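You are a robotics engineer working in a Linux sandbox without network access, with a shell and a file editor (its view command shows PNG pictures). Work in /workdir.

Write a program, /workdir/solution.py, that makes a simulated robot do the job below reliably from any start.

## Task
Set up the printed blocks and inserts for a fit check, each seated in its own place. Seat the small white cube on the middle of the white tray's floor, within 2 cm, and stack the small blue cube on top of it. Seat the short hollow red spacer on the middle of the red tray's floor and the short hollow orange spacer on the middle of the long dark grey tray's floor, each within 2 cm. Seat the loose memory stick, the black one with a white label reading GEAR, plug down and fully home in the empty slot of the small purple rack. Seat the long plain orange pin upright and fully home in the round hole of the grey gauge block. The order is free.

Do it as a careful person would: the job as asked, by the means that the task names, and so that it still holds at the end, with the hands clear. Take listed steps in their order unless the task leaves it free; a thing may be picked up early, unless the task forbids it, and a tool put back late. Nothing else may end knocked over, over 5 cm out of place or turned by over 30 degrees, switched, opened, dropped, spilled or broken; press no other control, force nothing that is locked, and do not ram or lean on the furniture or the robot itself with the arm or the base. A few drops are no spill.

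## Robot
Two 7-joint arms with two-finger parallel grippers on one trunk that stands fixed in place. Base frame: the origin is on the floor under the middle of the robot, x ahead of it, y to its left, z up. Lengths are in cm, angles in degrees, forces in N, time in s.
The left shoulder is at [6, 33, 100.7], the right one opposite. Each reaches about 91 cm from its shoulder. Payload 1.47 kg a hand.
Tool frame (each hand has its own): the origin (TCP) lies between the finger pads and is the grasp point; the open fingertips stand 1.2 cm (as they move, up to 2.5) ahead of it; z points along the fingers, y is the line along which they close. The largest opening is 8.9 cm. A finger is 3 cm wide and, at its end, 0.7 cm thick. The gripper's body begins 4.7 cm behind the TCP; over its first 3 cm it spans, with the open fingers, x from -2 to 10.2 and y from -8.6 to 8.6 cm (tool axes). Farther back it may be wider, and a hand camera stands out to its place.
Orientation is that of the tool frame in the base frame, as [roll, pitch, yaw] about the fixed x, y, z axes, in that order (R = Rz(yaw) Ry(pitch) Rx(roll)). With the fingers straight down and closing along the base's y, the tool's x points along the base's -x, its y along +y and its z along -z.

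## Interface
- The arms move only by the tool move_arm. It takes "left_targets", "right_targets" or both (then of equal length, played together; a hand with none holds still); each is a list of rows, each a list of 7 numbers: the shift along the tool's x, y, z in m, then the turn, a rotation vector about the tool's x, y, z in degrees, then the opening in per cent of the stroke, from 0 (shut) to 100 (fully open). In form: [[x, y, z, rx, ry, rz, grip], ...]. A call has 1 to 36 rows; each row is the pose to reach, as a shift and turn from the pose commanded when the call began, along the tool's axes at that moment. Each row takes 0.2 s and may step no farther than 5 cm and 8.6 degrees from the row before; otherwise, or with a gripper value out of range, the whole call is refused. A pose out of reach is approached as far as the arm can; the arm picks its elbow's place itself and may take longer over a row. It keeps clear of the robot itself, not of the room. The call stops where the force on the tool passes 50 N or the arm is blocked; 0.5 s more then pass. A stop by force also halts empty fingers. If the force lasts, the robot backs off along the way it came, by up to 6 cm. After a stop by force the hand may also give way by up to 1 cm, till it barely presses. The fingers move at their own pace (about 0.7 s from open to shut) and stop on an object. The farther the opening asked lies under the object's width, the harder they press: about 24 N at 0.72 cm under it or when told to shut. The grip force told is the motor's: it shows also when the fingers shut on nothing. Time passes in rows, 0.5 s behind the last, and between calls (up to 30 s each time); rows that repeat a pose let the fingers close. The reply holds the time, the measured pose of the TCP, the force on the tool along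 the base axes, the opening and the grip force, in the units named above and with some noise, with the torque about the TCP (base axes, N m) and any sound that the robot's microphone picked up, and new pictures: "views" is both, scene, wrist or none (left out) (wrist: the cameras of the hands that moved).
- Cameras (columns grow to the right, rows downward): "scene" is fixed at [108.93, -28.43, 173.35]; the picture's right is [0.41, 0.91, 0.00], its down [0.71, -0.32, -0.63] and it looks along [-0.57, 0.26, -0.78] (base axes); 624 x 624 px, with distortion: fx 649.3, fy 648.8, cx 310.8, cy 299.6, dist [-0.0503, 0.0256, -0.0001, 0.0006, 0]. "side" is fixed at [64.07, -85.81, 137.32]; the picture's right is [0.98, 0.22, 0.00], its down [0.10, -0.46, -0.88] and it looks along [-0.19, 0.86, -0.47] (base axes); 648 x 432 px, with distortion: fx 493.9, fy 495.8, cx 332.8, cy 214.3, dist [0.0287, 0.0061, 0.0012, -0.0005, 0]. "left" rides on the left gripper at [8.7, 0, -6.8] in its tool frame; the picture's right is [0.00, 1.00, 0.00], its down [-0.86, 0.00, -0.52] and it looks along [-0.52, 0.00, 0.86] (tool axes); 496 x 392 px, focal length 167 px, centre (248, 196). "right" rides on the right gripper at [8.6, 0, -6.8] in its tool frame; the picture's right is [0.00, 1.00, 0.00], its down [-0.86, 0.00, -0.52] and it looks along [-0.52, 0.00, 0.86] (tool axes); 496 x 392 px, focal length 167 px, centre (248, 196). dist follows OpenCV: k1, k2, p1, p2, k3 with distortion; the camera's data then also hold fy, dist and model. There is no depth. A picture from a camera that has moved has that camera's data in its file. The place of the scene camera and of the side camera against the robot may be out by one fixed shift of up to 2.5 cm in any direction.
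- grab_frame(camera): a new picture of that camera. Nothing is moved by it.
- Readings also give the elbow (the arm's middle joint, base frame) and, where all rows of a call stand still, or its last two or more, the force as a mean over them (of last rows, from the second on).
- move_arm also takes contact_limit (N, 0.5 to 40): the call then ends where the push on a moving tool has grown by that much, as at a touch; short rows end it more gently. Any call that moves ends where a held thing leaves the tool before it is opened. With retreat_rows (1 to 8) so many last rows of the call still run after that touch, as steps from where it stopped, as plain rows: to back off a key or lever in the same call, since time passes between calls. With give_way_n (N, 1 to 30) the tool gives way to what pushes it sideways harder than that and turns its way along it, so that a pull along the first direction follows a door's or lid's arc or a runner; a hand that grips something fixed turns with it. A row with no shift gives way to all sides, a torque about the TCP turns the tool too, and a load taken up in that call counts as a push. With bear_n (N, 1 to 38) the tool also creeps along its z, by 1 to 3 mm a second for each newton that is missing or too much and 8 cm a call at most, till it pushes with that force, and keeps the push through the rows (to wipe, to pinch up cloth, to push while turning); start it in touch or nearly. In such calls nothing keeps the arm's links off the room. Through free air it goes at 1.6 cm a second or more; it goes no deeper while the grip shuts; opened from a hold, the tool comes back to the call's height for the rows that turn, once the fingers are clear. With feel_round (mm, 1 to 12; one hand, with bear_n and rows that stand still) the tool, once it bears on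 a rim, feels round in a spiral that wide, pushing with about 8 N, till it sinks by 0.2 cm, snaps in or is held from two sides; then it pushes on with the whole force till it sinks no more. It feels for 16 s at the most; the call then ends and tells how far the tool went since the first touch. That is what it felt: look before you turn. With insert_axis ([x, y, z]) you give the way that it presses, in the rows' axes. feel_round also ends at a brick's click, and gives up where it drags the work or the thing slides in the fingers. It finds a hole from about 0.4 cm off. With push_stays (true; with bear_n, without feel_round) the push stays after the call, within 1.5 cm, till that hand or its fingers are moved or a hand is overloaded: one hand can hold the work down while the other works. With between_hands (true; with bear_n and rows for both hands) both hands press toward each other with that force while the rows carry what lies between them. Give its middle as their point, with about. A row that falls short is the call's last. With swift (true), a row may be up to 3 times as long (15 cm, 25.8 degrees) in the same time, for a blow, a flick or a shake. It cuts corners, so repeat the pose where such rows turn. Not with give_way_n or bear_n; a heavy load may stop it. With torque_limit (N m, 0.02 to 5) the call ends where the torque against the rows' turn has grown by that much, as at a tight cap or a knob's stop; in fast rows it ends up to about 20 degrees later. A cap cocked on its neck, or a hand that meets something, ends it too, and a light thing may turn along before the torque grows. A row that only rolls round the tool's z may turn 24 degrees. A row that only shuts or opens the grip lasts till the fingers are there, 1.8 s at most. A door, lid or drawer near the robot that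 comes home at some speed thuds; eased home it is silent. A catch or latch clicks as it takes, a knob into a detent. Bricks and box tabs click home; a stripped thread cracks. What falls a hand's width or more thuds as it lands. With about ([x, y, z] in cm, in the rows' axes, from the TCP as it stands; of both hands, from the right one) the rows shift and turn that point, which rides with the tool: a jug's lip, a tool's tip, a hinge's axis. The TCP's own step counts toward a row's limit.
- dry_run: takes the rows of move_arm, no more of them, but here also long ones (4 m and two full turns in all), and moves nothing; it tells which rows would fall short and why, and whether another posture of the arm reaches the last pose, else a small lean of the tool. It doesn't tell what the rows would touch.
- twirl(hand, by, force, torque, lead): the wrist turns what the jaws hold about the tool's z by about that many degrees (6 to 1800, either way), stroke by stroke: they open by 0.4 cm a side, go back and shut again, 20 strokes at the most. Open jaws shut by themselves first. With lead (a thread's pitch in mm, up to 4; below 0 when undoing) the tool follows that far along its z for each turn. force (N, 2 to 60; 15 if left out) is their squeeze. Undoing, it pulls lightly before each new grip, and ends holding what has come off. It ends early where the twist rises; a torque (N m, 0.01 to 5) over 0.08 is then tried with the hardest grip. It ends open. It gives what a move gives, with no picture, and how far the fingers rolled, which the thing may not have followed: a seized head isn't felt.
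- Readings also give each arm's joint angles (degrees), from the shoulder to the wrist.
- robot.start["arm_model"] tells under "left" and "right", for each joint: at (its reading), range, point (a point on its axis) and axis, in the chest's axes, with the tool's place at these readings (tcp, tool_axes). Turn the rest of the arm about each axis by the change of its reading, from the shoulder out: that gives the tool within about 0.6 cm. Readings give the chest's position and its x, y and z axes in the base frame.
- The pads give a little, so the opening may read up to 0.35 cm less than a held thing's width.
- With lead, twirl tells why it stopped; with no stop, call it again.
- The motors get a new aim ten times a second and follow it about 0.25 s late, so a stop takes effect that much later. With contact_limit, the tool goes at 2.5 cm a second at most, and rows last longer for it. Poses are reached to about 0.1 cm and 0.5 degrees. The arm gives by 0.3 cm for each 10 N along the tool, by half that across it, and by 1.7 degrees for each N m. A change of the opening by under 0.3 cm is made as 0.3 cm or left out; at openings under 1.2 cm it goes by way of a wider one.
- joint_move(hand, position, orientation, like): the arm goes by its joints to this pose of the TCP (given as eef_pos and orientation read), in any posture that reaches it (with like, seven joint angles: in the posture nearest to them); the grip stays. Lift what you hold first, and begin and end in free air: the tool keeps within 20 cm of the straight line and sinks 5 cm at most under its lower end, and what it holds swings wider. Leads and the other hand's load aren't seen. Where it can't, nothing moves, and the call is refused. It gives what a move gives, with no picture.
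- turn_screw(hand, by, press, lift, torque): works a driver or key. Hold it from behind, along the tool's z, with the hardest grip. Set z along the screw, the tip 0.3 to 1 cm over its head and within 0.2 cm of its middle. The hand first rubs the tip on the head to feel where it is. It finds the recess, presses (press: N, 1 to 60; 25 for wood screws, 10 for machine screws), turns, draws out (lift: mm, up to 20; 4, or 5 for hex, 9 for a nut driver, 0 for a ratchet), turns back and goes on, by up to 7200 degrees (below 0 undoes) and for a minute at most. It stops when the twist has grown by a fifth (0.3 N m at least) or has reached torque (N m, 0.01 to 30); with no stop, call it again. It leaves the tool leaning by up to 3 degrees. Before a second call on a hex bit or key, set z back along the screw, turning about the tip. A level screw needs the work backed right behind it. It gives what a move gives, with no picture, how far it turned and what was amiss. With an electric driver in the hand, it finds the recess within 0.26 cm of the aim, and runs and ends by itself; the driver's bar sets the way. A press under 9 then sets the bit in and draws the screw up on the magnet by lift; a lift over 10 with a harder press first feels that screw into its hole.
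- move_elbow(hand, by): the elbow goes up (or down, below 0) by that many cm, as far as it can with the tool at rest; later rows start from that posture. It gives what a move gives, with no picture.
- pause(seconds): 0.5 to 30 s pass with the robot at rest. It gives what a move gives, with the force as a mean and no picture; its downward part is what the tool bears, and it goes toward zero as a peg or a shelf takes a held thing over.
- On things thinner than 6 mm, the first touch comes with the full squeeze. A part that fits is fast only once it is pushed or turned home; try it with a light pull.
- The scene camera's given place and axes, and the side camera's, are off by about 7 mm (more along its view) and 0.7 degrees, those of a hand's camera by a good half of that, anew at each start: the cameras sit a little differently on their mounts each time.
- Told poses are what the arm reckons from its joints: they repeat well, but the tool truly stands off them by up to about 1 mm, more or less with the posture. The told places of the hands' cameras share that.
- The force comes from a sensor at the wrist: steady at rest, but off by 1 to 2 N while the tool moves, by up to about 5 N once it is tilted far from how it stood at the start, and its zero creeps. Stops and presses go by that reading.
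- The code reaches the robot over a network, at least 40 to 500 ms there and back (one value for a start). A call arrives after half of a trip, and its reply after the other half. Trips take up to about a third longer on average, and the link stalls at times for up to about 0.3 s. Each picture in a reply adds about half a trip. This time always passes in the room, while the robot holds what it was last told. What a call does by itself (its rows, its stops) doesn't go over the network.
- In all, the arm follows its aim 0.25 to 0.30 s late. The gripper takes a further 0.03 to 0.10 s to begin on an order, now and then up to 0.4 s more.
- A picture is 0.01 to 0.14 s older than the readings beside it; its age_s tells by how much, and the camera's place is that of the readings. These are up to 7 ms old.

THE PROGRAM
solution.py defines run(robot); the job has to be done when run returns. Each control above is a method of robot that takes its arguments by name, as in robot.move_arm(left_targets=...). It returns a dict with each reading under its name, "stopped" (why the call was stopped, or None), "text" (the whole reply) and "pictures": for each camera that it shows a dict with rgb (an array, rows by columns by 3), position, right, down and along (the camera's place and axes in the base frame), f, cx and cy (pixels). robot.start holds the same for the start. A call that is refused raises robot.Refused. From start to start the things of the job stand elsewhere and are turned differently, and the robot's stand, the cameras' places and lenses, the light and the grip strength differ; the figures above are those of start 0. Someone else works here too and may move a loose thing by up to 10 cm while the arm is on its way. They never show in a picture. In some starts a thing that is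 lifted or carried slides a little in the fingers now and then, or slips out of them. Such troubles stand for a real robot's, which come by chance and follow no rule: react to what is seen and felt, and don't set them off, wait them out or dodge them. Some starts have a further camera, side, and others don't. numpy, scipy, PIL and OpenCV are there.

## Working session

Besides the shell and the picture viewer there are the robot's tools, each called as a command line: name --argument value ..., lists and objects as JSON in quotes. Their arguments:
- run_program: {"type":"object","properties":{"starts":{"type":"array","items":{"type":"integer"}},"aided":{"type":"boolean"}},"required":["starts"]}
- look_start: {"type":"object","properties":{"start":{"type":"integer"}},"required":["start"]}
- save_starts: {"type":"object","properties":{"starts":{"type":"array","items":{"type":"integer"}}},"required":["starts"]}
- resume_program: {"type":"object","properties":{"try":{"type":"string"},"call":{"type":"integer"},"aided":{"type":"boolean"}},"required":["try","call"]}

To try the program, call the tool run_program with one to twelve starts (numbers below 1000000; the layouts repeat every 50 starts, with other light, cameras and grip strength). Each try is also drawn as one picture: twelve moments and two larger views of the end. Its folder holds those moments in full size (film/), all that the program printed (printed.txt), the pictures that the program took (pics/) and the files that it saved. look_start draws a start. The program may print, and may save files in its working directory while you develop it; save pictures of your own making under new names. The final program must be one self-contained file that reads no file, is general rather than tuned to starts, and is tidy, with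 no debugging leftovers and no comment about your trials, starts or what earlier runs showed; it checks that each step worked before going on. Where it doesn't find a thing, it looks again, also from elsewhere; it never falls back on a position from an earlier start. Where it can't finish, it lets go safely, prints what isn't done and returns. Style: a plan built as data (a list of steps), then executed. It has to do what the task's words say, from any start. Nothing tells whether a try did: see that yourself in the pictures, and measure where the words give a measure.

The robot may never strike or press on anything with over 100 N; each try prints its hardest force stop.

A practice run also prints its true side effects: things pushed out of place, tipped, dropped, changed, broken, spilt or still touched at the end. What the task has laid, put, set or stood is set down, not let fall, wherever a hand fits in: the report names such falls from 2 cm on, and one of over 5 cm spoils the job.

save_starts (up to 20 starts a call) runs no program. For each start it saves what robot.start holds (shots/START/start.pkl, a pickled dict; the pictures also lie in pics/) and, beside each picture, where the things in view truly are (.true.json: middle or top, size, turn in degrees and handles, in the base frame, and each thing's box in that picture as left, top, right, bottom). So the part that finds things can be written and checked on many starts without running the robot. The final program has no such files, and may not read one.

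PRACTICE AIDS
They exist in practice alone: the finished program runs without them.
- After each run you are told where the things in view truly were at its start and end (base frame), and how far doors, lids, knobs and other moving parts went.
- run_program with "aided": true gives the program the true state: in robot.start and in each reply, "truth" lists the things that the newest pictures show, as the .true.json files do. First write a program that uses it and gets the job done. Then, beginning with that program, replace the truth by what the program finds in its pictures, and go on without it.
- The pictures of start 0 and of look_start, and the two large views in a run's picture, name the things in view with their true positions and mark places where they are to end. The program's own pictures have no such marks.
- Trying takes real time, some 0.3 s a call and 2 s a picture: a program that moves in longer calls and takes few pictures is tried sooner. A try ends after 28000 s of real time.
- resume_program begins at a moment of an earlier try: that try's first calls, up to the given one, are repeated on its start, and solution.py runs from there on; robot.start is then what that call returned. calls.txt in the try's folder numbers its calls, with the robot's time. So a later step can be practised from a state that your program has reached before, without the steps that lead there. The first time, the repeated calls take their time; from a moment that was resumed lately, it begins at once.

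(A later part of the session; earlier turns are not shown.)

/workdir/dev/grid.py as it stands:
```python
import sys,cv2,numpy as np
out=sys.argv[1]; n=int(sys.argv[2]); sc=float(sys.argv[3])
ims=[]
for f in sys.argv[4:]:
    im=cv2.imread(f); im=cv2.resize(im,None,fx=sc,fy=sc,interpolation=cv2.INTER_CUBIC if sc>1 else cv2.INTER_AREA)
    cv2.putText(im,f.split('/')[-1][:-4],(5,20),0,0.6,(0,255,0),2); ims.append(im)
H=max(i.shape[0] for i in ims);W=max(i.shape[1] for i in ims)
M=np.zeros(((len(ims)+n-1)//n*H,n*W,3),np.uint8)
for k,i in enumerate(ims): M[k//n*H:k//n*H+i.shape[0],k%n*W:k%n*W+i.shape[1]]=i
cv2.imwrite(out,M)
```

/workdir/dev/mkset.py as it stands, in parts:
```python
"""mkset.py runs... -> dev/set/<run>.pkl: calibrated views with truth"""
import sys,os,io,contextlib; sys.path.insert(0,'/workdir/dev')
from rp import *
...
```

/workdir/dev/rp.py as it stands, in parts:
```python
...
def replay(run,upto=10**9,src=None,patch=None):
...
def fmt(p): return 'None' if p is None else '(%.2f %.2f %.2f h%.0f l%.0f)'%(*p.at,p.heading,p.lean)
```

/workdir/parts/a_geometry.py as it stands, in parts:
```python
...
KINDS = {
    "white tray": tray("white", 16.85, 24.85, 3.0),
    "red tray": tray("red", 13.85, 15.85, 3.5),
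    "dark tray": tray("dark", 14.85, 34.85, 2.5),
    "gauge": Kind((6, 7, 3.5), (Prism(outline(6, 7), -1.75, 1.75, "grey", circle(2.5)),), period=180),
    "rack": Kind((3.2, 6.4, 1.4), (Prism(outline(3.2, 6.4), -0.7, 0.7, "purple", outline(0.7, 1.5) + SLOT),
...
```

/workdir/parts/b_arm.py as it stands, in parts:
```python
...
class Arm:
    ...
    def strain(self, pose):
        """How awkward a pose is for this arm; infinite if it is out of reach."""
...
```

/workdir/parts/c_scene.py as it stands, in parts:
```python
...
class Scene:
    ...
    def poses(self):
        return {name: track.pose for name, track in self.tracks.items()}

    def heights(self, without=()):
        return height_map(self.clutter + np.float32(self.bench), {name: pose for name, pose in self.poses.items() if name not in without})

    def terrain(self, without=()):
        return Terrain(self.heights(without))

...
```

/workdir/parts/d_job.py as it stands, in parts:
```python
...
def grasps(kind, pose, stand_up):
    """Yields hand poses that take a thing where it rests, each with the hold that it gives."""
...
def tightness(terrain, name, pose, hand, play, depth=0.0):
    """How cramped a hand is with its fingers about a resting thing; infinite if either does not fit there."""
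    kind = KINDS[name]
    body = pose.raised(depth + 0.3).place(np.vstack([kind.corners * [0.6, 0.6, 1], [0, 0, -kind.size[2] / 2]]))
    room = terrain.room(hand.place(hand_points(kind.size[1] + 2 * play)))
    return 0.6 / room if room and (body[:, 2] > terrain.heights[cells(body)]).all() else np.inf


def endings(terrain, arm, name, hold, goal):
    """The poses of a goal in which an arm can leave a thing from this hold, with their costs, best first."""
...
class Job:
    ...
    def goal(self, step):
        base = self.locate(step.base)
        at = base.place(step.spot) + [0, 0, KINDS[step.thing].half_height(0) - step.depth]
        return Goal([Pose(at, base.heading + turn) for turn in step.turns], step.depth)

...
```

run_program --starts '[100,101,102,57,58,59,60,61,62,63]' --aided true

```text
start 100: the program ran to its end; ended at 322 s after 163 calls; force stops 0; side effects: none; picture: runs/010_start100/film.png
truly, at the start (base frame, cm): printed test cube middle [41.7, -0.3, 91.0], turned 11.0 degrees; finished parts tray top [68.0, -8.5, 90.3], turned -90.0 degrees; printed test cube middle [55.0, -11.3, 91.0], turned 88.0 degrees; printed spacer middle [50.1, -31.9, 91.0], turned 135.0 degrees; scrap tray top [64.4, -31.9, 90.3], turned -132.0 degrees; printed spacer middle [44.5, -14.0, 91.0], turned -17.0 degrees; small prints tray top [48.9, 35.3, 90.3], turned -140.0 degrees; memory stick middle [49.1, 2.0, 93.9], turned -90.0 degrees; left rack slot top [50.0, -18.3, 90.4], turned -90.0 degrees; printed test pin middle [47.2, 12.4, 93.0], turned -103.0 degrees; gauge bore top [50.0, 3.0, 90.5], turned -90.0 degrees; memory stick middle [50.0, -21.7, 93.0], turned -90.0 degrees; stick rack middle [50.0, -20.0, 90.7], turned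 -90.0 degrees; bore gauge middle [50.0, 3.0, 91.7], turned -90.0 degrees; scrap tray middle [64.4, -31.9, 91.7], turned -132.0 degrees; small prints tray middle [48.9, 35.3, 91.2], turned -140.0 degrees
truly, at the end (base frame, cm): printed test cube middle [68.1, -8.5, 91.4], turned 15.0 degrees; finished parts tray top [68.0, -8.5, 90.3], turned -90.0 degrees; printed test cube middle [68.1, -8.4, 93.4], turned 90.0 degrees; printed spacer middle [64.4, -31.9, 91.4], turned 140.0 degrees; scrap tray top [64.4, -31.9, 90.3], turned -132.0 degrees; printed spacer middle [49.0, 35.2, 91.4], turned 50.0 degrees; small prints tray top [48.9, 35.3, 90.3], turned -140.0 degrees; memory stick middle [50.0, -18.4, 93.0], turned 90.0 degrees; left rack slot top [50.1, -18.4, 90.4], turned -90.0 degrees; printed test pin middle [50.0, 2.9, 93.5], turned -110.0 degrees; gauge bore top [50.0, 3.0, 90.5], turned -90.0 degrees; small prints tray middle [48.9, 35.3, 91.2], turned -140.0 degrees
truly, parts that move: printer print button slides from 0 (shut) to 2 (open) mm: -0 at the start, -0 to -0 on the way, -0 at the end; printer heat button slides from 0 (shut) to 2 (open) mm: -0 at the start, -0 to -0 on the way, -0 at the end; printer purge button slides from 0 (shut) to 2 (open) mm: -0 at the start, -0 to -0 on the way, -0 at the end; printer unload button slides from 0 (shut) to 2 (open) mm: -0 at the start, -0 to -0 on the way, -0 at the end; printer home button slides from 0 (shut) to 2 (open) mm: -0 at the start, -0 to -0 on the way, -0 at the end; printer power switch turns from -12 (shut) to 12 (open) degrees: 12 at the start, 12 to 12 on the way, 12 at the end; printer stop button slides from 0 (shut) to 2 (open) mm: -0 at the start, -0 to -0 on the way, -0 at the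 end; printer bed out button slides from 0 (shut) to 2 (open) mm: -0 at the start, -0 to -0 on the way, -0 at the end
Everything is seated.

start 101: the program ran to its end; ended at 401 s after 208 calls; force stops 0; side effects: none; picture: runs/010_start101/film.png
truly, at the start (base frame, cm): printed test cube middle [45.2, 14.1, 91.0], turned -143.0 degrees; finished parts tray top [68.4, 0.7, 90.3], turned -104.0 degrees; printed test cube middle [52.7, -4.9, 91.0], turned 45.0 degrees; printed spacer middle [47.1, -34.3, 91.0], turned 18.0 degrees; scrap tray top [69.4, -26.9, 90.3], turned -53.0 degrees; printed spacer middle [39.6, -13.9, 91.0], turned -55.0 degrees; small prints tray top [45.4, 36.7, 90.3], turned 74.0 degrees; memory stick middle [49.1, 7.0, 93.9], turned -90.0 degrees; left rack slot top [50.0, -13.3, 90.4], turned -90.0 degrees; printed test pin middle [36.2, -2.7, 93.0], turned -3.0 degrees; gauge bore top [50.0, 8.0, 90.5], turned -90.0 degrees; memory stick middle [50.0, -16.7, 93.0], turned -90.0 degrees; stick rack middle [50.0, -15.0, 90.7], turned -90.0 degrees; bore gauge middle [50.0, 8.0, 91.7], turned -90.0 degrees; small prints tray middle [45.4, 36.7, 91.2], turned 74.0 degrees; scrap tray middle [69.4, -26.9, 91.7], turned -53.0 degrees
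truly, at the end (base frame, cm): printed test cube middle [68.5, 0.7, 91.4], turned -134.0 degrees; finished parts tray top [68.4, 0.7, 90.3], turned -104.0 degrees; printed test cube middle [68.5, 0.7, 93.4], turned 45.0 degrees; printed spacer middle [69.4, -26.8, 91.4], turned 14.0 degrees; scrap tray top [69.4, -26.9, 90.3], turned -53.0 degrees; printed spacer middle [45.4, 36.7, 91.4], turned -44.0 degrees; small prints tray top [45.4, 36.7, 90.3], turned 74.0 degrees; memory stick middle [50.0, -13.4, 93.0], turned 90.0 degrees; left rack slot top [50.0, -13.3, 90.4], turned -90.0 degrees; printed test pin middle [50.0, 8.0, 93.5], turned -7.0 degrees; gauge bore top [50.0, 8.0, 90.5], turned -90.0 degrees; small prints tray middle [45.4, 36.7, 91.2], turned 74.0 degrees
truly, parts that move: printer print button slides from 0 (shut) to 2 (open) mm: -0 at the start, -0 to -0 on the way, -0 at the end; printer heat button slides from 0 (shut) to 2 (open) mm: -0 at the start, -0 to -0 on the way, -0 at the end; printer purge button slides from 0 (shut) to 2 (open) mm: -0 at the start, -0 to -0 on the way, -0 at the end; printer stop button slides from 0 (shut) to 2 (open) mm: -0 at the start, -0 to -0 on the way, -0 at the end; printer load button slides from 0 (shut) to 2 (open) mm: -0 at the start, -0 to -0 on the way, -0 at the end; printer bed out button slides from 0 (shut) to 2 (open) mm: -0 at the start, -0 to -0 on the way, -0 at the end; dryer start button slides from 0 (shut) to 2 (open) mm: -0 at the start, -0 to -0 on the way, -0 at the end; printer unload button slides from 0 (shut) to 2 (open) mm: -0 at the start, -0 to -0 on the way, -0 at the end
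stick: the stick found no way into the rack
Everything is seated.

start 102: the program ran to its end; ended at 358 s after 167 calls; force stops 0; side effects: none; picture: runs/010_start102/film.png
truly, at the start (base frame, cm): printed test cube middle [36.4, 8.8, 91.0], turned 78.0 degrees; finished parts tray top [68.0, -3.5, 90.3], turned -90.0 degrees; printed test cube middle [44.2, -10.6, 91.0], turned -66.0 degrees; printed spacer middle [54.9, -42.0, 91.0], turned 146.0 degrees; scrap tray top [61.5, -26.7, 90.3], turned -109.0 degrees; printed spacer middle [36.8, 0.4, 91.0], turned 115.0 degrees; small prints tray top [50.5, 44.5, 90.3], turned -57.0 degrees; memory stick middle [49.1, 7.0, 93.9], turned -90.0 degrees; left rack slot top [50.0, -13.3, 90.4], turned -90.0 degrees; printed test pin middle [41.6, -3.6, 93.0], turned 166.0 degrees; gauge bore top [50.0, 8.0, 90.5], turned -90.0 degrees; memory stick middle [50.0, -16.7, 93.0], turned -90.0 degrees; stick rack middle [50.0, -15.0, 90.7], turned -90.0 degrees; bore gauge middle [50.0, 8.0, 91.7], turned -90.0 degrees; scrap tray middle [61.5, -26.7, 91.7], turned -109.0 degrees; finished parts tray middle [68.0, -3.5, 91.5], turned -90.0 degrees
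truly, at the end (base frame, cm): printed test cube middle [68.0, -3.6, 91.4], turned 29.0 degrees; finished parts tray top [68.0, -3.5, 90.3], turned -90.0 degrees; printed test cube middle [68.1, -3.6, 93.4], turned -61.0 degrees; printed spacer middle [61.5, -26.7, 91.4], turned 154.0 degrees; scrap tray top [61.5, -26.7, 90.3], turned -109.0 degrees; printed spacer middle [50.6, 44.5, 91.4], turned -174.0 degrees; small prints tray top [50.5, 44.5, 90.3], turned -57.0 degrees; memory stick middle [49.7, -13.4, 93.0], turned 90.0 degrees; left rack slot top [50.0, -13.3, 90.4], turned -90.0 degrees; printed test pin middle [50.0, 7.9, 93.5], turned 162.0 degrees; gauge bore top [50.0, 7.9, 90.5], turned -90.0 degrees; small prints tray middle [50.5, 44.5, 91.2], turned -57.0 degrees
truly, parts that move: printer home button slides from 0 (shut) to 2 (open) mm: -0 at the start, -0 to -0 on the way, -0 at the end; cable chain slides from 0 (shut) to 52 (open) mm: 0 at the start, 0 to 0 on the way, 0 at the end; printer gantry slides from 0 (shut) to 162 (open) mm: 0 at the start, 0 to 0 on the way, 0 at the end; printer stop button slides from 0 (shut) to 2 (open) mm: -0 at the start, -0 to -0 on the way, -0 at the end; printer power switch turns from -12 (shut) to 12 (open) degrees: 12 at the start, 12 to 12 on the way, 12 at the end
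Everything is seated.

start 57: the program ran to its end; ended at 563 s after 286 calls; force stops 0; side effects: none; picture: runs/010_start57/film.png
truly, at the start (base frame, cm): printed test cube middle [36.8, 15.3, 91.0], turned 16.0 degrees; finished parts tray top [69.2, -1.0, 90.3], turned 101.0 degrees; printed test cube middle [49.5, -1.0, 91.0], turned -112.0 degrees; printed spacer middle [44.0, -35.9, 91.0], turned -99.0 degrees; scrap tray top [64.3, -26.2, 90.3], turned 68.0 degrees; printed spacer middle [38.1, -14.4, 91.0], turned -117.0 degrees; small prints tray top [48.8, 34.7, 90.3], turned 30.0 degrees; memory stick middle [49.1, 7.0, 93.9], turned -90.0 degrees; left rack slot top [50.0, -13.3, 90.4], turned -90.0 degrees; printed test pin middle [47.2, 15.8, 93.0], turned 159.0 degrees; gauge bore top [50.0, 8.0, 90.5], turned -90.0 degrees; bore gauge middle [50.0, 8.0, 91.7], turned -90.0 degrees; memory stick middle [50.0, -16.7, 93.0], turned -90.0 degrees; small prints tray middle [48.8, 34.7, 91.2], turned 30.0 degrees; stick rack middle [50.0, -15.0, 90.7], turned -90.0 degrees; printer purge button middle [76.9, 21.5, 105.2], slid to -0.0 (shut 0.0, open 0.2)
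truly, at the end (base frame, cm): printed test cube middle [69.3, -0.9, 91.4], turned -64.0 degrees; finished parts tray top [69.2, -1.0, 90.3], turned 101.0 degrees; printed test cube middle [57.4, 4.2, 91.0], turned -111.0 degrees; printed spacer middle [64.4, -26.1, 91.4], turned -106.0 degrees; scrap tray top [64.3, -26.2, 90.3], turned 68.0 degrees; printed spacer middle [48.8, 34.8, 91.4], turned -113.0 degrees; small prints tray top [48.8, 34.7, 90.3], turned 30.0 degrees; memory stick middle [50.0, -13.3, 93.0], turned 91.0 degrees; left rack slot top [50.0, -13.3, 90.4], turned -90.0 degrees; printed test pin middle [50.1, 8.1, 93.5], turned 158.0 degrees; gauge bore top [50.1, 8.0, 90.5], turned -90.0 degrees; small prints tray middle [48.8, 34.7, 91.2], turned 30.0 degrees
truly, parts that move: printer purge button slides from 0 (shut) to 2 (open) mm: -0 at the start, -0 to -0 on the way, -0 at the end; printer print button slides from 0 (shut) to 2 (open) mm: -0 at the start, -0 to -0 on the way, -0 at the end; printer heat button slides from 0 (shut) to 2 (open) mm: -0 at the start, -0 to -0 on the way, -0 at the end; printer stop button slides from 0 (shut) to 2 (open) mm: -0 at the start, -0 to -0 on the way, -0 at the end; printer bed out button slides from 0 (shut) to 2 (open) mm: -0 at the start, -0 to -0 on the way, -0 at the end; printer unload button slides from 0 (shut) to 2 (open) mm: -0 at the start, -0 to -0 on the way, -0 at the end; printer home button slides from 0 (shut) to 2 (open) mm: -0 at the start, -0 to -0 on the way, -0 at the end; printer power switch turns from -12 (shut) to 12 (open) degrees: 12 at the start, 12 to 12 on the way, 12 at the end
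blue cube: the fingers did not close on the blue cube
blue cube: no grip on the blue cube suits
blue cube: no grip on the blue cube suits
blue cube: no grip on the blue cube suits
blue cube: no grip on the blue cube suits
blue cube: no grip on the blue cube suits
blue cube: no grip on the blue cube suits
blue cube: no grip on the blue cube suits
blue cube: no grip on the blue cube suits
blue cube: no grip on the blue cube suits
blue cube: no grip on the blue cube suits
blue cube: no grip on the blue cube suits
Not done: blue cube.

start 58: the program ran to its end; ended at 368 s after 180 calls; force stops 0; side effects: none; picture: runs/010_start58/film.png
truly, at the start (base frame, cm): printed test cube middle [42.1, 11.0, 91.0], turned 3.0 degrees; finished parts tray top [63.5, -10.7, 90.3], turned -93.0 degrees; printed test cube middle [51.2, -15.9, 91.0], turned -33.0 degrees; printed spacer middle [42.9, -32.9, 91.0], turned 65.0 degrees; scrap tray top [46.4, -47.3, 90.3], turned -32.0 degrees; printed spacer middle [35.7, -8.6, 91.0], turned -98.0 degrees; small prints tray top [47.8, 38.5, 90.3], turned -134.0 degrees; memory stick middle [44.1, 2.0, 93.9], turned -90.0 degrees; left rack slot top [45.0, -18.3, 90.4], turned -90.0 degrees; printed test pin middle [33.1, 16.8, 93.0], turned -121.0 degrees; gauge bore top [45.0, 3.0, 90.5], turned -90.0 degrees; memory stick middle [45.0, -21.7, 93.0], turned -90.0 degrees; bore gauge middle [45.0, 3.0, 91.7], turned -90.0 degrees; stick rack middle [45.0, -20.0, 90.7], turned -90.0 degrees; printer purge button middle [71.9, 16.5, 105.2], slid to -0.0 (shut 0.0, open 0.2); printer heat button middle [71.9, 19.7, 105.2], slid to -0.0 (shut 0.0, open 0.2)
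truly, at the end (base frame, cm): printed test cube middle [63.6, -10.7, 91.4], turned -34.0 degrees; finished parts tray top [63.5, -10.7, 90.3], turned -93.0 degrees; printed test cube middle [63.6, -10.6, 93.4], turned -34.0 degrees; printed spacer middle [46.4, -47.2, 91.4], turned -26.0 degrees; scrap tray top [46.4, -47.3, 90.3], turned -32.0 degrees; printed spacer middle [47.8, 38.6, 91.4], turned -40.0 degrees; small prints tray top [47.8, 38.5, 90.3], turned -134.0 degrees; memory stick middle [45.1, -18.3, 93.0], turned -89.0 degrees; left rack slot top [45.0, -18.3, 90.4], turned -90.0 degrees; printed test pin middle [45.0, 3.0, 93.5], turned -127.0 degrees; gauge bore top [45.1, 3.0, 90.5], turned -90.0 degrees; scrap tray middle [46.4, -47.3, 91.7], turned -32.0 degrees; small prints tray middle [47.8, 38.5, 91.2], turned -134.0 degrees; memory stick middle [45.0, -21.7, 93.0], turned -90.0 degrees
truly, parts that move: printer purge button slides from 0 (shut) to 2 (open) mm: -0 at the start, -0 to -0 on the way, -0 at the end; printer heat button slides from 0 (shut) to 2 (open) mm: -0 at the start, -0 to -0 on the way, -0 at the end; printer print button slides from 0 (shut) to 2 (open) mm: -0 at the start, -0 to -0 on the way, -0 at the end; printer home button slides from 0 (shut) to 2 (open) mm: -0 at the start, -0 to -0 on the way, -0 at the end; printer stop button slides from 0 (shut) to 2 (open) mm: -0 at the start, -0 to -0 on the way, -0 at the end; printer load button slides from 0 (shut) to 2 (open) mm: -0 at the start, -0 to -0 on the way, -0 at the end; printer unload button slides from 0 (shut) to 2 (open) mm: -0 at the start, -0 to -0 on the way, -0 at the end; printer power switch turns from -12 (shut) to 12 (open) degrees: 12 at the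 start, 12 to 12 on the way, 12 at the end
red spacer: the fingers did not close on the red spacer
Everything is seated.

start 59: the program ran to its end; ended at 1458 s after 745 calls; force stops 0; side effects: none; picture: runs/010_start59/film.png
truly, at the start (base frame, cm): printed test cube middle [43.7, 3.5, 91.0], turned -97.0 degrees; finished parts tray top [66.9, -10.5, 90.3], turned -177.0 degrees; printed test cube middle [46.3, -10.8, 91.0], turned 176.0 degrees; printed spacer middle [47.9, -41.7, 91.0], turned -37.0 degrees; scrap tray top [64.5, -32.6, 90.3], turned -157.0 degrees; printed spacer middle [40.9, -25.7, 91.0], turned 156.0 degrees; small prints tray top [47.4, 34.2, 90.3], turned 73.0 degrees; memory stick middle [49.1, 2.0, 93.9], turned -90.0 degrees; left rack slot top [50.0, -18.3, 90.4], turned -90.0 degrees; printed test pin middle [63.3, 2.6, 93.0], turned -27.0 degrees; gauge bore top [50.0, 3.0, 90.5], turned -90.0 degrees; memory stick middle [50.0, -21.7, 93.0], turned -90.0 degrees; bore gauge middle [50.0, 3.0, 91.7], turned -90.0 degrees; stick rack middle [50.0, -20.0, 90.7], turned -90.0 degrees; small prints tray middle [47.4, 34.2, 91.2], turned 73.0 degrees; printer purge button middle [76.9, 16.5, 105.2], slid to -0.0 (shut 0.0, open 0.2)
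truly, at the end (base frame, cm): printed test cube middle [66.9, -10.6, 91.4], turned -88.0 degrees; finished parts tray top [66.9, -10.5, 90.3], turned -177.0 degrees; printed test cube middle [66.9, -10.7, 93.4], turned -178.0 degrees; printed spacer middle [64.6, -32.7, 91.4], turned -35.0 degrees; scrap tray top [64.5, -32.6, 90.3], turned -157.0 degrees; printed spacer middle [47.6, 34.2, 91.4], turned -154.0 degrees; small prints tray top [47.4, 34.2, 90.3], turned 73.0 degrees; memory stick middle [40.5, 0.4, 90.4], turned -90.0 degrees; left rack slot top [50.0, -18.3, 90.4], turned -90.0 degrees; printed test pin middle [50.1, 3.0, 93.5], turned -23.0 degrees; gauge bore top [50.0, 3.0, 90.5], turned -90.0 degrees; small prints tray middle [47.4, 34.2, 91.2], turned 73.0 degrees
truly, parts that move: printer purge button slides from 0 (shut) to 2 (open) mm: -0 at the start, -0 to -0 on the way, -0 at the end; printer print button slides from 0 (shut) to 2 (open) mm: -0 at the start, -0 to -0 on the way, -0 at the end; printer home button slides from 0 (shut) to 2 (open) mm: -0 at the start, -0 to -0 on the way, -0 at the end; printer heat button slides from 0 (shut) to 2 (open) mm: -0 at the start, -0 to -0 on the way, -0 at the end; printer power switch turns from -12 (shut) to 12 (open) degrees: 12 at the start, 12 to 12 on the way, 12 at the end; printer unload button slides from 0 (shut) to 2 (open) mm: -0 at the start, -0 to -0 on the way, -0 at the end; printer stop button slides from 0 (shut) to 2 (open) mm: -0 at the start, -0 to -0 on the way, -0 at the end; printer bed out button slides from 0 (shut) to 2 (open) mm: -0 at the start, -0 to -0 on the way, -0 at the end
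stick: the stick does not stay put
stick: the stick does not stay put
stick: the stick does not stay put
stick: the stick does not stay put
stick: the stick does not stay put
stick: the stick does not stay put
stick: the stick does not stay put
stick: the stick does not stay put
stick: the stick does not stay put
stick: the stick does not stay put
stick: the stick does not stay put
stick: the stick does not stay put
Not done: stick.

start 60: the program ran to its end; ended at 915 s after 559 calls; force stops 0; side effects: none; picture: runs/010_start60/film.png
truly, at the start (base frame, cm): printed test cube middle [41.2, -3.9, 91.0], turned -17.0 degrees; finished parts tray top [62.7, 0.2, 90.3], turned 92.0 degrees; printed test cube middle [46.2, -7.4, 91.0], turned 43.0 degrees; printed spacer middle [59.1, -45.4, 91.0], turned 175.0 degrees; scrap tray top [67.4, -28.4, 90.3], turned -161.0 degrees; printed spacer middle [40.5, -24.3, 91.0], turned 67.0 degrees; small prints tray top [50.2, 29.7, 90.3], turned -171.0 degrees; memory stick middle [49.1, 7.0, 93.9], turned -90.0 degrees; left rack slot top [50.0, -13.3, 90.4], turned -90.0 degrees; printed test pin middle [48.7, -2.8, 93.0], turned -55.0 degrees; gauge bore top [50.0, 8.0, 90.5], turned -90.0 degrees; memory stick middle [50.0, -16.7, 93.0], turned -90.0 degrees; bore gauge middle [50.0, 8.0, 91.7], turned -90.0 degrees; stick rack middle [50.0, -15.0, 90.7], turned -90.0 degrees; small prints tray middle [50.2, 29.7, 91.2], turned -171.0 degrees; finished parts tray middle [62.7, 0.2, 91.5], turned 92.0 degrees
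truly, at the end (base frame, cm): printed test cube middle [62.8, 0.2, 91.4], turned -13.0 degrees; finished parts tray top [62.7, 0.2, 90.3], turned 92.0 degrees; printed test cube middle [62.8, 0.2, 93.4], turned 46.0 degrees; printed spacer middle [67.4, -28.3, 91.4], turned 159.0 degrees; scrap tray top [67.4, -28.4, 90.3], turned -161.0 degrees; printed spacer middle [50.2, 29.6, 91.4], turned 67.0 degrees; small prints tray top [50.2, 29.7, 90.3], turned -171.0 degrees; memory stick middle [50.0, -13.3, 93.0], turned 90.0 degrees; left rack slot top [50.0, -13.3, 90.4], turned -90.0 degrees; printed test pin middle [50.2, 8.0, 93.5], turned -55.0 degrees; gauge bore top [50.2, 8.0, 90.5], turned -90.0 degrees; small prints tray middle [50.2, 29.7, 91.2], turned -171.0 degrees
truly, parts that move: printer print button slides from 0 (shut) to 2 (open) mm: -0 at the start, -0 to -0 on the way, -0 at the end; printer heat button slides from 0 (shut) to 2 (open) mm: -0 at the start, -0 to -0 on the way, -0 at the end; printer purge button slides from 0 (shut) to 2 (open) mm: -0 at the start, -0 to -0 on the way, -0 at the end; printer stop button slides from 0 (shut) to 2 (open) mm: -0 at the start, -0 to -0 on the way, -0 at the end; dryer start button slides from 0 (shut) to 2 (open) mm: -0 at the start, -0 to -0 on the way, -0 at the end; printer unload button slides from 0 (shut) to 2 (open) mm: -0 at the start, -0 to -0 on the way, -0 at the end; printer power switch turns from -12 (shut) to 12 (open) degrees: 12 at the start, 12 to 12 on the way, 12 at the end; printer home button slides from 0 (shut) to 2 (open) mm: -0 at the start, -0 to -0 on the way, -0 at the end
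white cube: the white cube is nowhere to be seen
white cube: the white cube is nowhere to be seen
white cube: the white cube is nowhere to be seen
white cube: the white cube is nowhere to be seen
white cube: the white cube is nowhere to be seen
white cube: the white cube is nowhere to be seen
white cube: the white cube is nowhere to be seen
white cube: the white cube is nowhere to be seen
Not done: white cube, blue cube.

start 61: the program ran to its end; ended at 736 s after 381 calls; force stops 0; side effects: none; picture: runs/010_start61/film.png
truly, at the start (base frame, cm): printed test cube middle [41.9, 7.2, 91.0], turned -170.0 degrees; finished parts tray top [68.0, -3.5, 90.3], turned -90.0 degrees; printed test cube middle [58.1, -24.9, 91.0], turned -83.0 degrees; printed spacer middle [46.1, -35.0, 91.0], turned 163.0 degrees; scrap tray top [67.0, -26.0, 90.3], turned -90.0 degrees; printed spacer middle [38.0, -1.6, 91.0], turned -92.0 degrees; small prints tray top [48.5, 27.8, 90.3], turned 154.0 degrees; memory stick middle [49.1, 7.0, 93.9], turned -90.0 degrees; left rack slot top [50.0, -13.3, 90.4], turned -90.0 degrees; printed test pin middle [37.1, 8.0, 93.0], turned 116.0 degrees; gauge bore top [50.0, 8.0, 90.5], turned -90.0 degrees; memory stick middle [50.0, -16.7, 93.0], turned -90.0 degrees; stick rack middle [50.0, -15.0, 90.7], turned -90.0 degrees; bore gauge middle [50.0, 8.0, 91.7], turned -90.0 degrees; small prints tray middle [48.5, 27.8, 91.2], turned 154.0 degrees; scrap tray middle [67.0, -26.0, 91.7], turned -90.0 degrees
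truly, at the end (base frame, cm): printed test cube middle [67.9, -3.4, 91.4], turned 120.0 degrees; finished parts tray top [68.0, -3.5, 90.3], turned -90.0 degrees; printed test cube middle [58.1, -24.9, 91.0], turned -83.0 degrees; printed spacer middle [67.0, -25.9, 91.4], turned 163.0 degrees; scrap tray top [67.0, -26.0, 90.3], turned -90.0 degrees; printed spacer middle [48.5, 27.8, 91.4], turned -82.0 degrees; small prints tray top [48.5, 27.8, 90.3], turned 154.0 degrees; memory stick middle [50.0, -13.6, 93.0], turned 90.0 degrees; left rack slot top [50.1, -13.5, 90.4], turned -90.0 degrees; printed test pin middle [50.0, 8.0, 93.5], turned 118.0 degrees; gauge bore top [50.0, 8.0, 90.5], turned -90.0 degrees; small prints tray middle [48.5, 27.8, 91.2], turned 154.0 degrees
truly, parts that move: printer print button slides from 0 (shut) to 2 (open) mm: -0 at the start, -0 to -0 on the way, -0 at the end; printer heat button slides from 0 (shut) to 2 (open) mm: -0 at the start, -0 to -0 on the way, -0 at the end; printer purge button slides from 0 (shut) to 2 (open) mm: -0 at the start, -0 to -0 on the way, -0 at the end; printer stop button slides from 0 (shut) to 2 (open) mm: -0 at the start, -0 to -0 on the way, -0 at the end; printer bed out button slides from 0 (shut) to 2 (open) mm: -0 at the start, -0 to -0 on the way, -0 at the end; printer unload button slides from 0 (shut) to 2 (open) mm: -0 at the start, -0 to -0 on the way, -0 at the end; printer home button slides from 0 (shut) to 2 (open) mm: -0 at the start, -0 to -0 on the way, -0 at the end; printer power switch turns from -12 (shut) to 12 (open) degrees: 12 at the start, 12 to 12 on the way, 12 at the end
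blue cube: no grip on the blue cube suits
blue cube: no grip on the blue cube suits
blue cube: no grip on the blue cube suits
blue cube: no grip on the blue cube suits
red spacer: the fingers did not close on the red spacer
blue cube: no grip on the blue cube suits
blue cube: no grip on the blue cube suits
blue cube: no grip on the blue cube suits
blue cube: no grip on the blue cube suits
blue cube: no grip on the blue cube suits
blue cube: no grip on the blue cube suits
blue cube: no grip on the blue cube suits
blue cube: no grip on the blue cube suits
Not done: blue cube.

start 62: the program ran to its end; ended at 348 s after 164 calls; force stops 0; side effects: none; picture: runs/010_start62/film.png
truly, at the start (base frame, cm): printed test cube middle [42.5, 14.8, 91.0], turned 98.0 degrees; finished parts tray top [73.0, -3.5, 90.3], turned -90.0 degrees; printed test cube middle [61.9, -18.6, 91.0], turned 110.0 degrees; printed spacer middle [55.7, -31.8, 91.0], turned -15.0 degrees; scrap tray top [59.9, -43.4, 90.3], turned -83.0 degrees; printed spacer middle [49.3, -12.8, 91.0], turned 123.0 degrees; small prints tray top [54.8, 47.7, 90.3], turned -153.0 degrees; memory stick middle [54.1, 7.0, 93.9], turned -90.0 degrees; left rack slot top [55.0, -13.3, 90.4], turned -90.0 degrees; printed test pin middle [67.4, 12.2, 93.0], turned -46.0 degrees; gauge bore top [55.0, 8.0, 90.5], turned -90.0 degrees; memory stick middle [55.0, -16.7, 93.0], turned -90.0 degrees; bore gauge middle [55.0, 8.0, 91.7], turned -90.0 degrees; stick rack middle [55.0, -15.0, 90.7], turned -90.0 degrees
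truly, at the end (base frame, cm): printed test cube middle [73.1, -3.6, 91.4], turned 30.0 degrees; finished parts tray top [73.0, -3.5, 90.3], turned -90.0 degrees; printed test cube middle [73.1, -3.6, 93.4], turned 105.0 degrees; printed spacer middle [59.9, -43.4, 91.4], turned -21.0 degrees; scrap tray top [59.9, -43.4, 90.3], turned -83.0 degrees; printed spacer middle [54.9, 47.5, 91.4], turned 124.0 degrees; small prints tray top [54.8, 47.7, 90.3], turned -153.0 degrees; memory stick middle [55.0, -13.4, 93.0], turned 90.0 degrees; left rack slot top [55.0, -13.4, 90.4], turned -90.0 degrees; printed test pin middle [55.0, 7.9, 93.5], turned -44.0 degrees; gauge bore top [55.0, 7.9, 90.5], turned -90.0 degrees; small prints tray middle [54.8, 47.7, 91.2], turned -153.0 degrees; scrap tray middle [59.9, -43.4, 91.7], turned -83.0 degrees
truly, parts that move: printer print button slides from 0 (shut) to 2 (open) mm: -0 at the start, -0 to -0 on the way, -0 at the end; printer stop button slides from 0 (shut) to 2 (open) mm: -0 at the start, -0 to -0 on the way, -0 at the end; dryer start button slides from 0 (shut) to 2 (open) mm: -0 at the start, -0 to -0 on the way, -0 at the end; printer unload button slides from 0 (shut) to 2 (open) mm: -0 at the start, -0 to -0 on the way, -0 at the end; printer home button slides from 0 (shut) to 2 (open) mm: -0 at the start, -0 to -0 on the way, -0 at the end; printer power switch turns from -12 (shut) to 12 (open) degrees: 12 at the start, 12 to 12 on the way, 12 at the end; printer purge button slides from 0 (shut) to 2 (open) mm: -0 at the start, -0 to -0 on the way, -0 at the end; printer bed out button slides from 0 (shut) to 2 (open) mm: -0 at the start, -0 to -0 on the way, -0 at the end
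Everything is seated.

start 63: the program ran to its end; ended at 339 s after 178 calls; force stops 0; side effects: none; picture: runs/010_start63/film.png
truly, at the start (base frame, cm): printed test cube middle [44.1, 13.2, 91.0], turned 88.0 degrees; finished parts tray top [71.4, 7.0, 90.3], turned 66.0 degrees; printed test cube middle [61.1, -11.5, 91.0], turned 130.0 degrees; printed spacer middle [54.4, -23.9, 91.0], turned -147.0 degrees; scrap tray top [75.6, -23.5, 90.3], turned 89.0 degrees; printed spacer middle [48.7, 6.0, 91.0], turned -149.0 degrees; small prints tray top [57.0, 44.7, 90.3], turned -74.0 degrees; memory stick middle [54.1, 12.0, 93.9], turned -90.0 degrees; left rack slot top [55.0, -8.3, 90.4], turned -90.0 degrees; printed test pin middle [51.0, 20.9, 93.0], turned -82.0 degrees; gauge bore top [55.0, 13.0, 90.5], turned -90.0 degrees; memory stick middle [55.0, -11.7, 93.0], turned -90.0 degrees; stick rack middle [55.0, -10.0, 90.7], turned -90.0 degrees; bore gauge middle [55.0, 13.0, 91.7], turned -90.0 degrees
truly, at the end (base frame, cm): printed test cube middle [71.4, 7.0, 91.4], turned 81.0 degrees; finished parts tray top [71.4, 7.0, 90.3], turned 66.0 degrees; printed test cube middle [71.4, 7.1, 93.4], turned 126.0 degrees; printed spacer middle [75.6, -23.5, 91.4], turned -145.0 degrees; scrap tray top [75.6, -23.5, 90.3], turned 89.0 degrees; printed spacer middle [57.0, 44.7, 91.4], turned -139.0 degrees; small prints tray top [57.0, 44.7, 90.3], turned -74.0 degrees; memory stick middle [54.9, -8.4, 93.0], turned 90.0 degrees; left rack slot top [55.0, -8.3, 90.4], turned -90.0 degrees; printed test pin middle [55.0, 13.0, 93.5], turned -89.0 degrees; gauge bore top [55.0, 12.9, 90.5], turned -90.0 degrees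; small prints tray middle [57.0, 44.7, 91.2], turned -74.0 degrees
truly, parts that move: printer print button slides from 0 (shut) to 2 (open) mm: -0 at the start, -0 to -0 on the way, -0 at the end; printer stop button slides from 0 (shut) to 2 (open) mm: -0 at the start, -0 to -0 on the way, -0 at the end; printer purge button slides from 0 (shut) to 2 (open) mm: -0 at the start, -0 to -0 on the way, -0 at the end; printer bed out button slides from 0 (shut) to 2 (open) mm: -0 at the start, -0 to -0 on the way, -0 at the end; dryer start button slides from 0 (shut) to 2 (open) mm: -0 at the start, -0 to -0 on the way, -0 at the end; dryer lid turns from 0 (shut) to 105 (open) degrees: -0 at the start, -0 to -0 on the way, -0 at the end; printer unload button slides from 0 (shut) to 2 (open) mm: -0 at the start, -0 to -0 on the way, -0 at the end; printer home button slides from 0 (shut) to 2 (open) mm: -0 at the start, -0 to -0 on the way, -0 at the end
blue cube: the fingers did not close on the blue cube
Everything is seated.
```

```bash
cd /workdir; for k in 57 61; do echo == $k; sed -n 3,22p runs/010_start$k/trace.txt | cut -c1-130; done; echo == 59; grep -n stick runs/010_start59/trace.txt | head -12 | cut -c1-140; echo == 60; grep "white cube" runs/010_start60/trace.txt | head -12 | cut -c1-130; echo == 101; sed -n '/take stick/,/check stick/p' runs/010_start101/trace.txt | cut -c1-110 | paste -sd' '
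```

```text
== 57
21 check white cube 0.89/0.89 (36.78 15.35 90.99 h15 l0) n=7
24 lower right None
26 take white cube right (36.96 14.67 93.20 h105 l30) open 4.2
30 check white tray 0.84/0.83 (69.21 -0.90 91.49 h11 l0) n=9
32 bring (69.21 -0.90 91.34 h26 l0) hand (68.58 -1.21 93.55 h26 l30) bench 89.99
33 lower right 0.02
37 check white cube 0.87/0.87 (69.28 -0.84 91.34 h26 l0) n=1
41 check blue cube 0.86/0.86 (49.52 -0.95 90.97 h68 l0) n=8
44 lower right None
45 MISHAP take the fingers did not close on the blue cube
51 check white cube 0.68/0.69 (69.31 -0.83 91.32 h26 l0) n=2
57 find blue cube 0.71 (57.41 4.29 90.97 h69 l0) n=2
57 route blue cube none
58 route blue cube none
58 relay blue cube None
58 blocker blue cube None
58 route blue cube none
58 MISHAP perform no grip on the blue cube suits
61 check white cube 0.64/0.64 (69.31 -0.83 91.32 h26 l0) n=3
64 check blue cube 0.65/0.65 (57.42 4.28 90.97 h70 l0) n=3
== 61
20 check white cube 0.78/0.78 (41.90 7.23 90.89 h9 l0) n=7
24 check white cube 0.92/0.92 (41.90 7.23 90.90 h9 l0) n=8
27 lower right None
29 take white cube right (42.05 6.34 93.08 h99 l40) open 2.6
33 check white tray 0.86/0.84 (67.99 -3.46 91.41 h-0 l0) n=9
36 bring (67.99 -3.46 91.26 h30 l0) hand (67.21 -3.91 93.44 h30 l40) bench 89.91
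37 lower right -0.0
41 check white cube 0.82/0.82 (68.00 -3.42 91.26 h30 l0) n=1
41 route blue cube none
42 route blue cube none
42 relay blue cube None
42 blocker blue cube None
42 route blue cube none
42 MISHAP perform no grip on the blue cube suits
45 check white cube 0.62/0.63 (67.96 -3.44 91.27 h30 l0) n=2
48 check blue cube 0.50/0.55 (58.12 -24.86 90.93 h8 l0) n=7
48 route blue cube none
49 route blue cube none
49 relay blue cube None
49 blocker blue cube None
== 59
2:16 discover bench 89.92 pin:0.77 stick:0.60 white cube:0.64 blue cube:0.61 red spacer:0.57 orange spacer:0.53
31:109 check stick 0.75/0.76 (49.08 1.98 93.73 h-0 l90) n=7
32:116 check stick 0.71/0.71 (49.08 1.98 93.72 h0 l90) n=8
33:123 check stick 0.77/0.77 (49.07 1.98 93.71 h0 l90) n=9
34:130 check stick 0.75/0.75 (49.07 1.98 93.70 h0 l90) n=10
35:137 check stick 0.73/0.74 (49.07 1.98 93.70 h0 l90) n=11
36:137 MISHAP perform the stick does not stay put
38:143 check stick 0.70/0.70 (49.06 1.98 93.72 h-0 l90) n=12
39:154 check stick 0.74/0.74 (49.05 1.98 93.73 h-0 l90) n=13
40:161 check stick 0.78/0.78 (49.05 1.98 93.72 h0 l90) n=14
41:168 check stick 0.73/0.73 (49.05 1.98 93.72 h0 l90) n=15
42:175 check stick 0.77/0.77 (49.05 1.98 93.73 h0 l90) n=16
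== 60
16 discover bench 90.06 pin:0.76 stick:0.63 white cube:0.65 blue cube:0.64 red spacer:0.59 orange spacer:0.68
20 check white cube 0.72/0.72 (41.23 -3.91 91.08 h73 l0) n=8
25 take white cube left (40.57 -3.70 93.29 h-17 l30) open 4.2
37 check white cube 0.80/0.80 (62.82 0.23 91.43 h347 l0) n=1
51 check white cube 0.94/0.94 (62.84 0.23 91.43 h347 l0) n=2
149 check white cube 0.21/0.33 (63.33 -0.01 91.38 h350 l0) n=1
152 check white cube 0.19/0.23 None n=0
173 find white cube 0.24 None n=0
176 find white cube 0.21 None n=0
179 find white cube 0.22 None n=0
182 find white cube 0.20 None n=0
185 find white cube 0.15 None n=0
== 101
107 take stick left (46.81 7.04 96.53 h-0 l50) open 4.0 110 check rack 0.62/0.36 (49.98 -14.97 90.73 h0 l0) n=8 112 bring (49.97 -13.27 93.03 h180 l0) hand (47.42 -13.28 95.31 h-180 l-40) bench 90.03 114 lower left None 115 MISHAP perform the stick found no way into the rack 121 check rack 0.56/0.56 (49.98 -14.98 90.72 h0 l0) n=9 127 find stick 0.70 (54.95 -10.25 90.42 h275 l90) n=2 127 route stick none 128 route stick none 129 relay stick (51.40 -2.60 90.42 h-30 l90) 132 check stick 0.88/0.89 (54.93 -10.26 90.42 h275 l90) n=3 138 take stick left (54.87 -9.57 93.14 h-85 l30) open 2.4 143 bring (51.40 -2.60 90.42 h-30 l90) hand (50.79 -2.25 93.13 h-30 l30) bench 90.02 144 lower left 0.01 148 check stick 0.88/0.88 (51.28 -2.59 90.42 h-30 l90) n=1 157 take stick left (49.30 -1.46 92.97 h-30 l50) open 3.2 160 check rack 0.64/0.63 (49.98 -14.98 90.72 h0 l0) n=10 161 bring (49.97 -13.28 93.02 h180 l0) hand (47.42 -13.29 95.29 h-180 l-40) bench 90.02 163 lower left 0.05 164 lower left None 168 check stick 0.76/0.67 (50.03 -13.41 93.01 h176 l0) n=1
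```

```bash
cd /workdir; python3 dev/timeline.py runs/010_start{57,61,101,102} | grep -v "stopped in row.*force on the tool" | cut -c1-170 | awk '!/dry/ || c++<6'
```

```text
== runs/010_start57
43   moved B [49.5 -1.  91. ] -> [57.4  4.2 91. ] yaw -111.0 tilt 0 hand right [49.2 -1.6 93.2]
lowest elbow 120.31
== runs/010_start61
28   slide pin [ 1.9 -4.6  1.6] [ 0.9 -4.6  2.8] tilt 0 move_arm ['right_targets']
77   moved R [ 46.1 -35.   91. ] -> [ 48.7 -41.7  91. ] yaw 165.0 tilt 0 hand right [ 45.5 -34.6  93.1]
lowest elbow 116.0
== runs/010_start101
65   moved R [ 47.  -34.3  92.4] -> [ 47.1 -34.3  96. ] yaw 18.0 tilt 0 hand right [ 46.4 -34.4  98.4]
108   moved stick [49.1  7.  99.7] -> [ 50.  -13.3  95.3] yaw 91.0 tilt 5 hand left [ 47.3 -13.3 102.1]
109 left t 216.7 stopped in row 1 (left hand): the held thing left the tool; the comman [ 47.3 -13.3 102.1] {}
109   moved stick [ 50.  -13.3  95.3] -> [ 54.9 -10.2  90.4] yaw -174.0 tilt 90 hand left [ 47.3 -13.3 102.1]
lowest elbow 117.99
== runs/010_start102
95 dry left  row 10, 11 (row 10: joint 7 at its end (1 is at the shoulder); short by 0.2 cm and 19.0 degrees; another posture of the arm reache
96 dry left  row 10, 11 (row 10: the arm would meet the robot's body; short by 0.2 cm and 20.0 degrees; another posture of the arm reaches the 
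97 dry left  row 10, 11 (row 10: joint 7 at its end (1 is at the shoulder); short by 0.2 cm and 18.0 degrees; another posture of the arm reache
lowest elbow 119.8
```

```bash
cd /workdir; cat > /tmp/r1.py <<'EOF'
import sys; sys.path.insert(0,'/workdir/dev')
from rp import *
from collections import Counter
S,job,log=replay('runs/010_start'+sys.argv[1],int(sys.argv[2]))
name=sys.argv[3]; step=[s for s in S.PLAN if s.thing==name][0]; goal=job.goal(step); sc=job.scene; start=sc.poses[name]; T=sc.terrain(without=[name])
print(fmt(start),fmt(goal.poses[0]))
for pick,hold in S.grasps(S.KINDS[name],start,start.lying):
    t=[S.tightness(T,name,start,pick,p) for p in S.PLAY]
    print(fmt(pick),'tight',np.array(t),'strain',np.array([a.strain(pick) for a in job.arms]),'ends',[len(S.endings(T,a,name,hold,goal)) for a in job.arms])
h=cv2.applyColorMap(np.uint8(np.clip((sc.heights()-sc.bench)*16,0,255)),cv2.COLORMAP_JET); cv2.imwrite('/tmp/m%s.png'%sys.argv[1],h[::-1,::-1][:380])
EOF
python3 /tmp/r1.py 57 57 "blue cube" > /tmp/o1 & python3 /tmp/r1.py 61 41 "blue cube"; wait; cat /tmp/o1; python3 dev/grid.py g.png 2 0.8 /tmp/m57.png /tmp/m61.png; python3 dev/timeline.py runs/010_start59 | grep -v "stopped in row.*force on the tool" | cut -c1-170 | awk '!/dry/ || c++<8'
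```

```text
blue cube: no grip on the blue cube suits
(58.13 -24.85 90.91 h8 l0) (68.00 -3.42 93.26 h30 l0)
(58.13 -24.85 92.71 h8 l0) tight [inf inf inf] strain [inf  0.] ends [0, 0]
(57.77 -24.91 93.02 h8 l15) tight [inf inf inf] strain [inf  0.] ends [3, 8]
(57.44 -24.95 93.13 h8 l30) tight [inf inf inf] strain [inf  0.] ends [9, 10]
(57.24 -24.98 93.09 h8 l40) tight [inf inf inf] strain [inf  0.] ends [9, 10]
(58.13 -24.85 92.71 h98 l0) tight [inf inf inf] strain [ inf 1.63] ends [0, 0]
(58.18 -25.21 93.02 h98 l15) tight [inf inf inf] strain [ inf 1.64] ends [3, 8]
(58.23 -25.55 93.13 h98 l30) tight [inf inf inf] strain [ inf 1.66] ends [9, 10]
(58.26 -25.74 93.09 h98 l40) tight [inf inf inf] strain [ inf 1.66] ends [9, 10]
(58.13 -24.85 92.71 h188 l0) tight [inf inf inf] strain [ inf 6.56] ends [0, 0]
(58.49 -24.80 93.02 h188 l15) tight [inf inf inf] strain [ inf 6.57] ends [3, 8]
(58.82 -24.75 93.13 h188 l30) tight [inf inf inf] strain [ inf 9.46] ends [9, 10]
(59.02 -24.72 93.09 h188 l40) tight [inf inf inf] strain [inf inf] ends [9, 10]
(58.13 -24.85 92.71 h278 l0) tight [inf inf inf] strain [ inf 1.68] ends [0, 0]
(58.08 -24.49 93.02 h278 l15) tight [inf inf inf] strain [ inf 1.69] ends [3, 8]
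(58.03 -24.16 93.13 h278 l30) tight [inf inf inf] strain [2.79 1.71] ends [9, 10]
(58.00 -23.96 93.09 h278 l40) tight [inf inf inf] strain [1.   1.71] ends [9, 10]
blue cube: the fingers did not close on the blue cube
blue cube: no grip on the blue cube suits
(57.41 4.29 90.97 h69 l0) (69.31 -0.83 93.32 h26 l0)
(57.41 4.29 92.77 h69 l0) tight [inf inf inf] strain [1.98 0.93] ends [0, 0]
(57.28 3.95 93.08 h69 l15) tight [inf inf inf] strain [1.99 0.23] ends [4, 5]
(57.16 3.63 93.19 h69 l30) tight [inf inf inf] strain [2.17 0.23] ends [8, 9]
(57.09 3.45 93.15 h69 l40) tight [inf inf inf] strain [2.44 0.23] ends [8, 9]
(57.41 4.29 92.77 h159 l0) tight [inf inf inf] strain [6.01 3.81] ends [0, 0]
(57.75 4.16 93.08 h159 l15) tight [inf inf inf] strain [8.26 6.54] ends [4, 5]
(58.07 4.04 93.19 h159 l30) tight [inf inf inf] strain [inf inf] ends [8, 9]
(58.25 3.97 93.15 h159 l40) tight [inf inf inf] strain [inf inf] ends [8, 9]
(57.41 4.29 92.77 h249 l0) tight [inf inf inf] strain [1.36 5.1 ] ends [0, 0]
(57.54 4.63 93.08 h249 l15) tight [inf inf inf] strain [1.37  inf] ends [4, 5]
(57.66 4.94 93.19 h249 l30) tight [inf inf inf] strain [1.38  inf] ends [8, 9]
(57.73 5.13 93.15 h249 l40) tight [inf inf inf] strain [1.39  inf] ends [8, 9]
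(57.41 4.29 92.77 h339 l0) tight [inf inf inf] strain [0.01 1.36] ends [0, 0]
(57.07 4.42 93.08 h339 l15) tight [inf inf inf] strain [0.01 0.66] ends [4, 5]
(56.76 4.54 93.19 h339 l30) tight [inf inf inf] strain [0.01 0.67] ends [8, 9]
(56.57 4.61 93.15 h339 l40) tight [inf inf inf] strain [0.01 0.67] ends [8, 9]
== runs/010_start59
98 dry left  row 10, 11 (row 10: joint 7 at its end (1 is at the shoulder); short by 0.2 cm and 24.0 degrees; another posture of the arm reache
99 dry left  row 10, 11 (row 10: joint 7 at its end (1 is at the shoulder); short by 0.2 cm and 24.0 degrees; another posture of the arm reache
100 dry left  row 10, 11 (row 10: joint 7 at its end (1 is at the shoulder); short by 0.2 cm and 24.0 degrees; another posture of the arm reache
103 dry left  row 11, 12 (row 11: joint 7 at its end (1 is at the shoulder); short by 0.3 cm and 22.0 degrees; another posture of the arm reache
104 dry left  row 11, 12 (row 11: the arm would meet the robot's body; short by 0.2 cm and 23.0 degrees; another posture of the arm reaches the 
105 dry left  row 11, 12 (row 11: joint 7 at its end (1 is at the shoulder); short by 0.3 cm and 22.0 degrees; another posture of the arm reache
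110 dry left  row 11, 12 (row 11: joint 7 at its end (1 is at the shoulder); short by 0.3 cm and 22.0 degrees; another posture of the arm reache
111 dry left  row 11, 12 (row 11: the arm would meet the robot's body; short by 0.2 cm and 23.0 degrees; another posture of the arm reaches the 
lowest elbow 118.62
```

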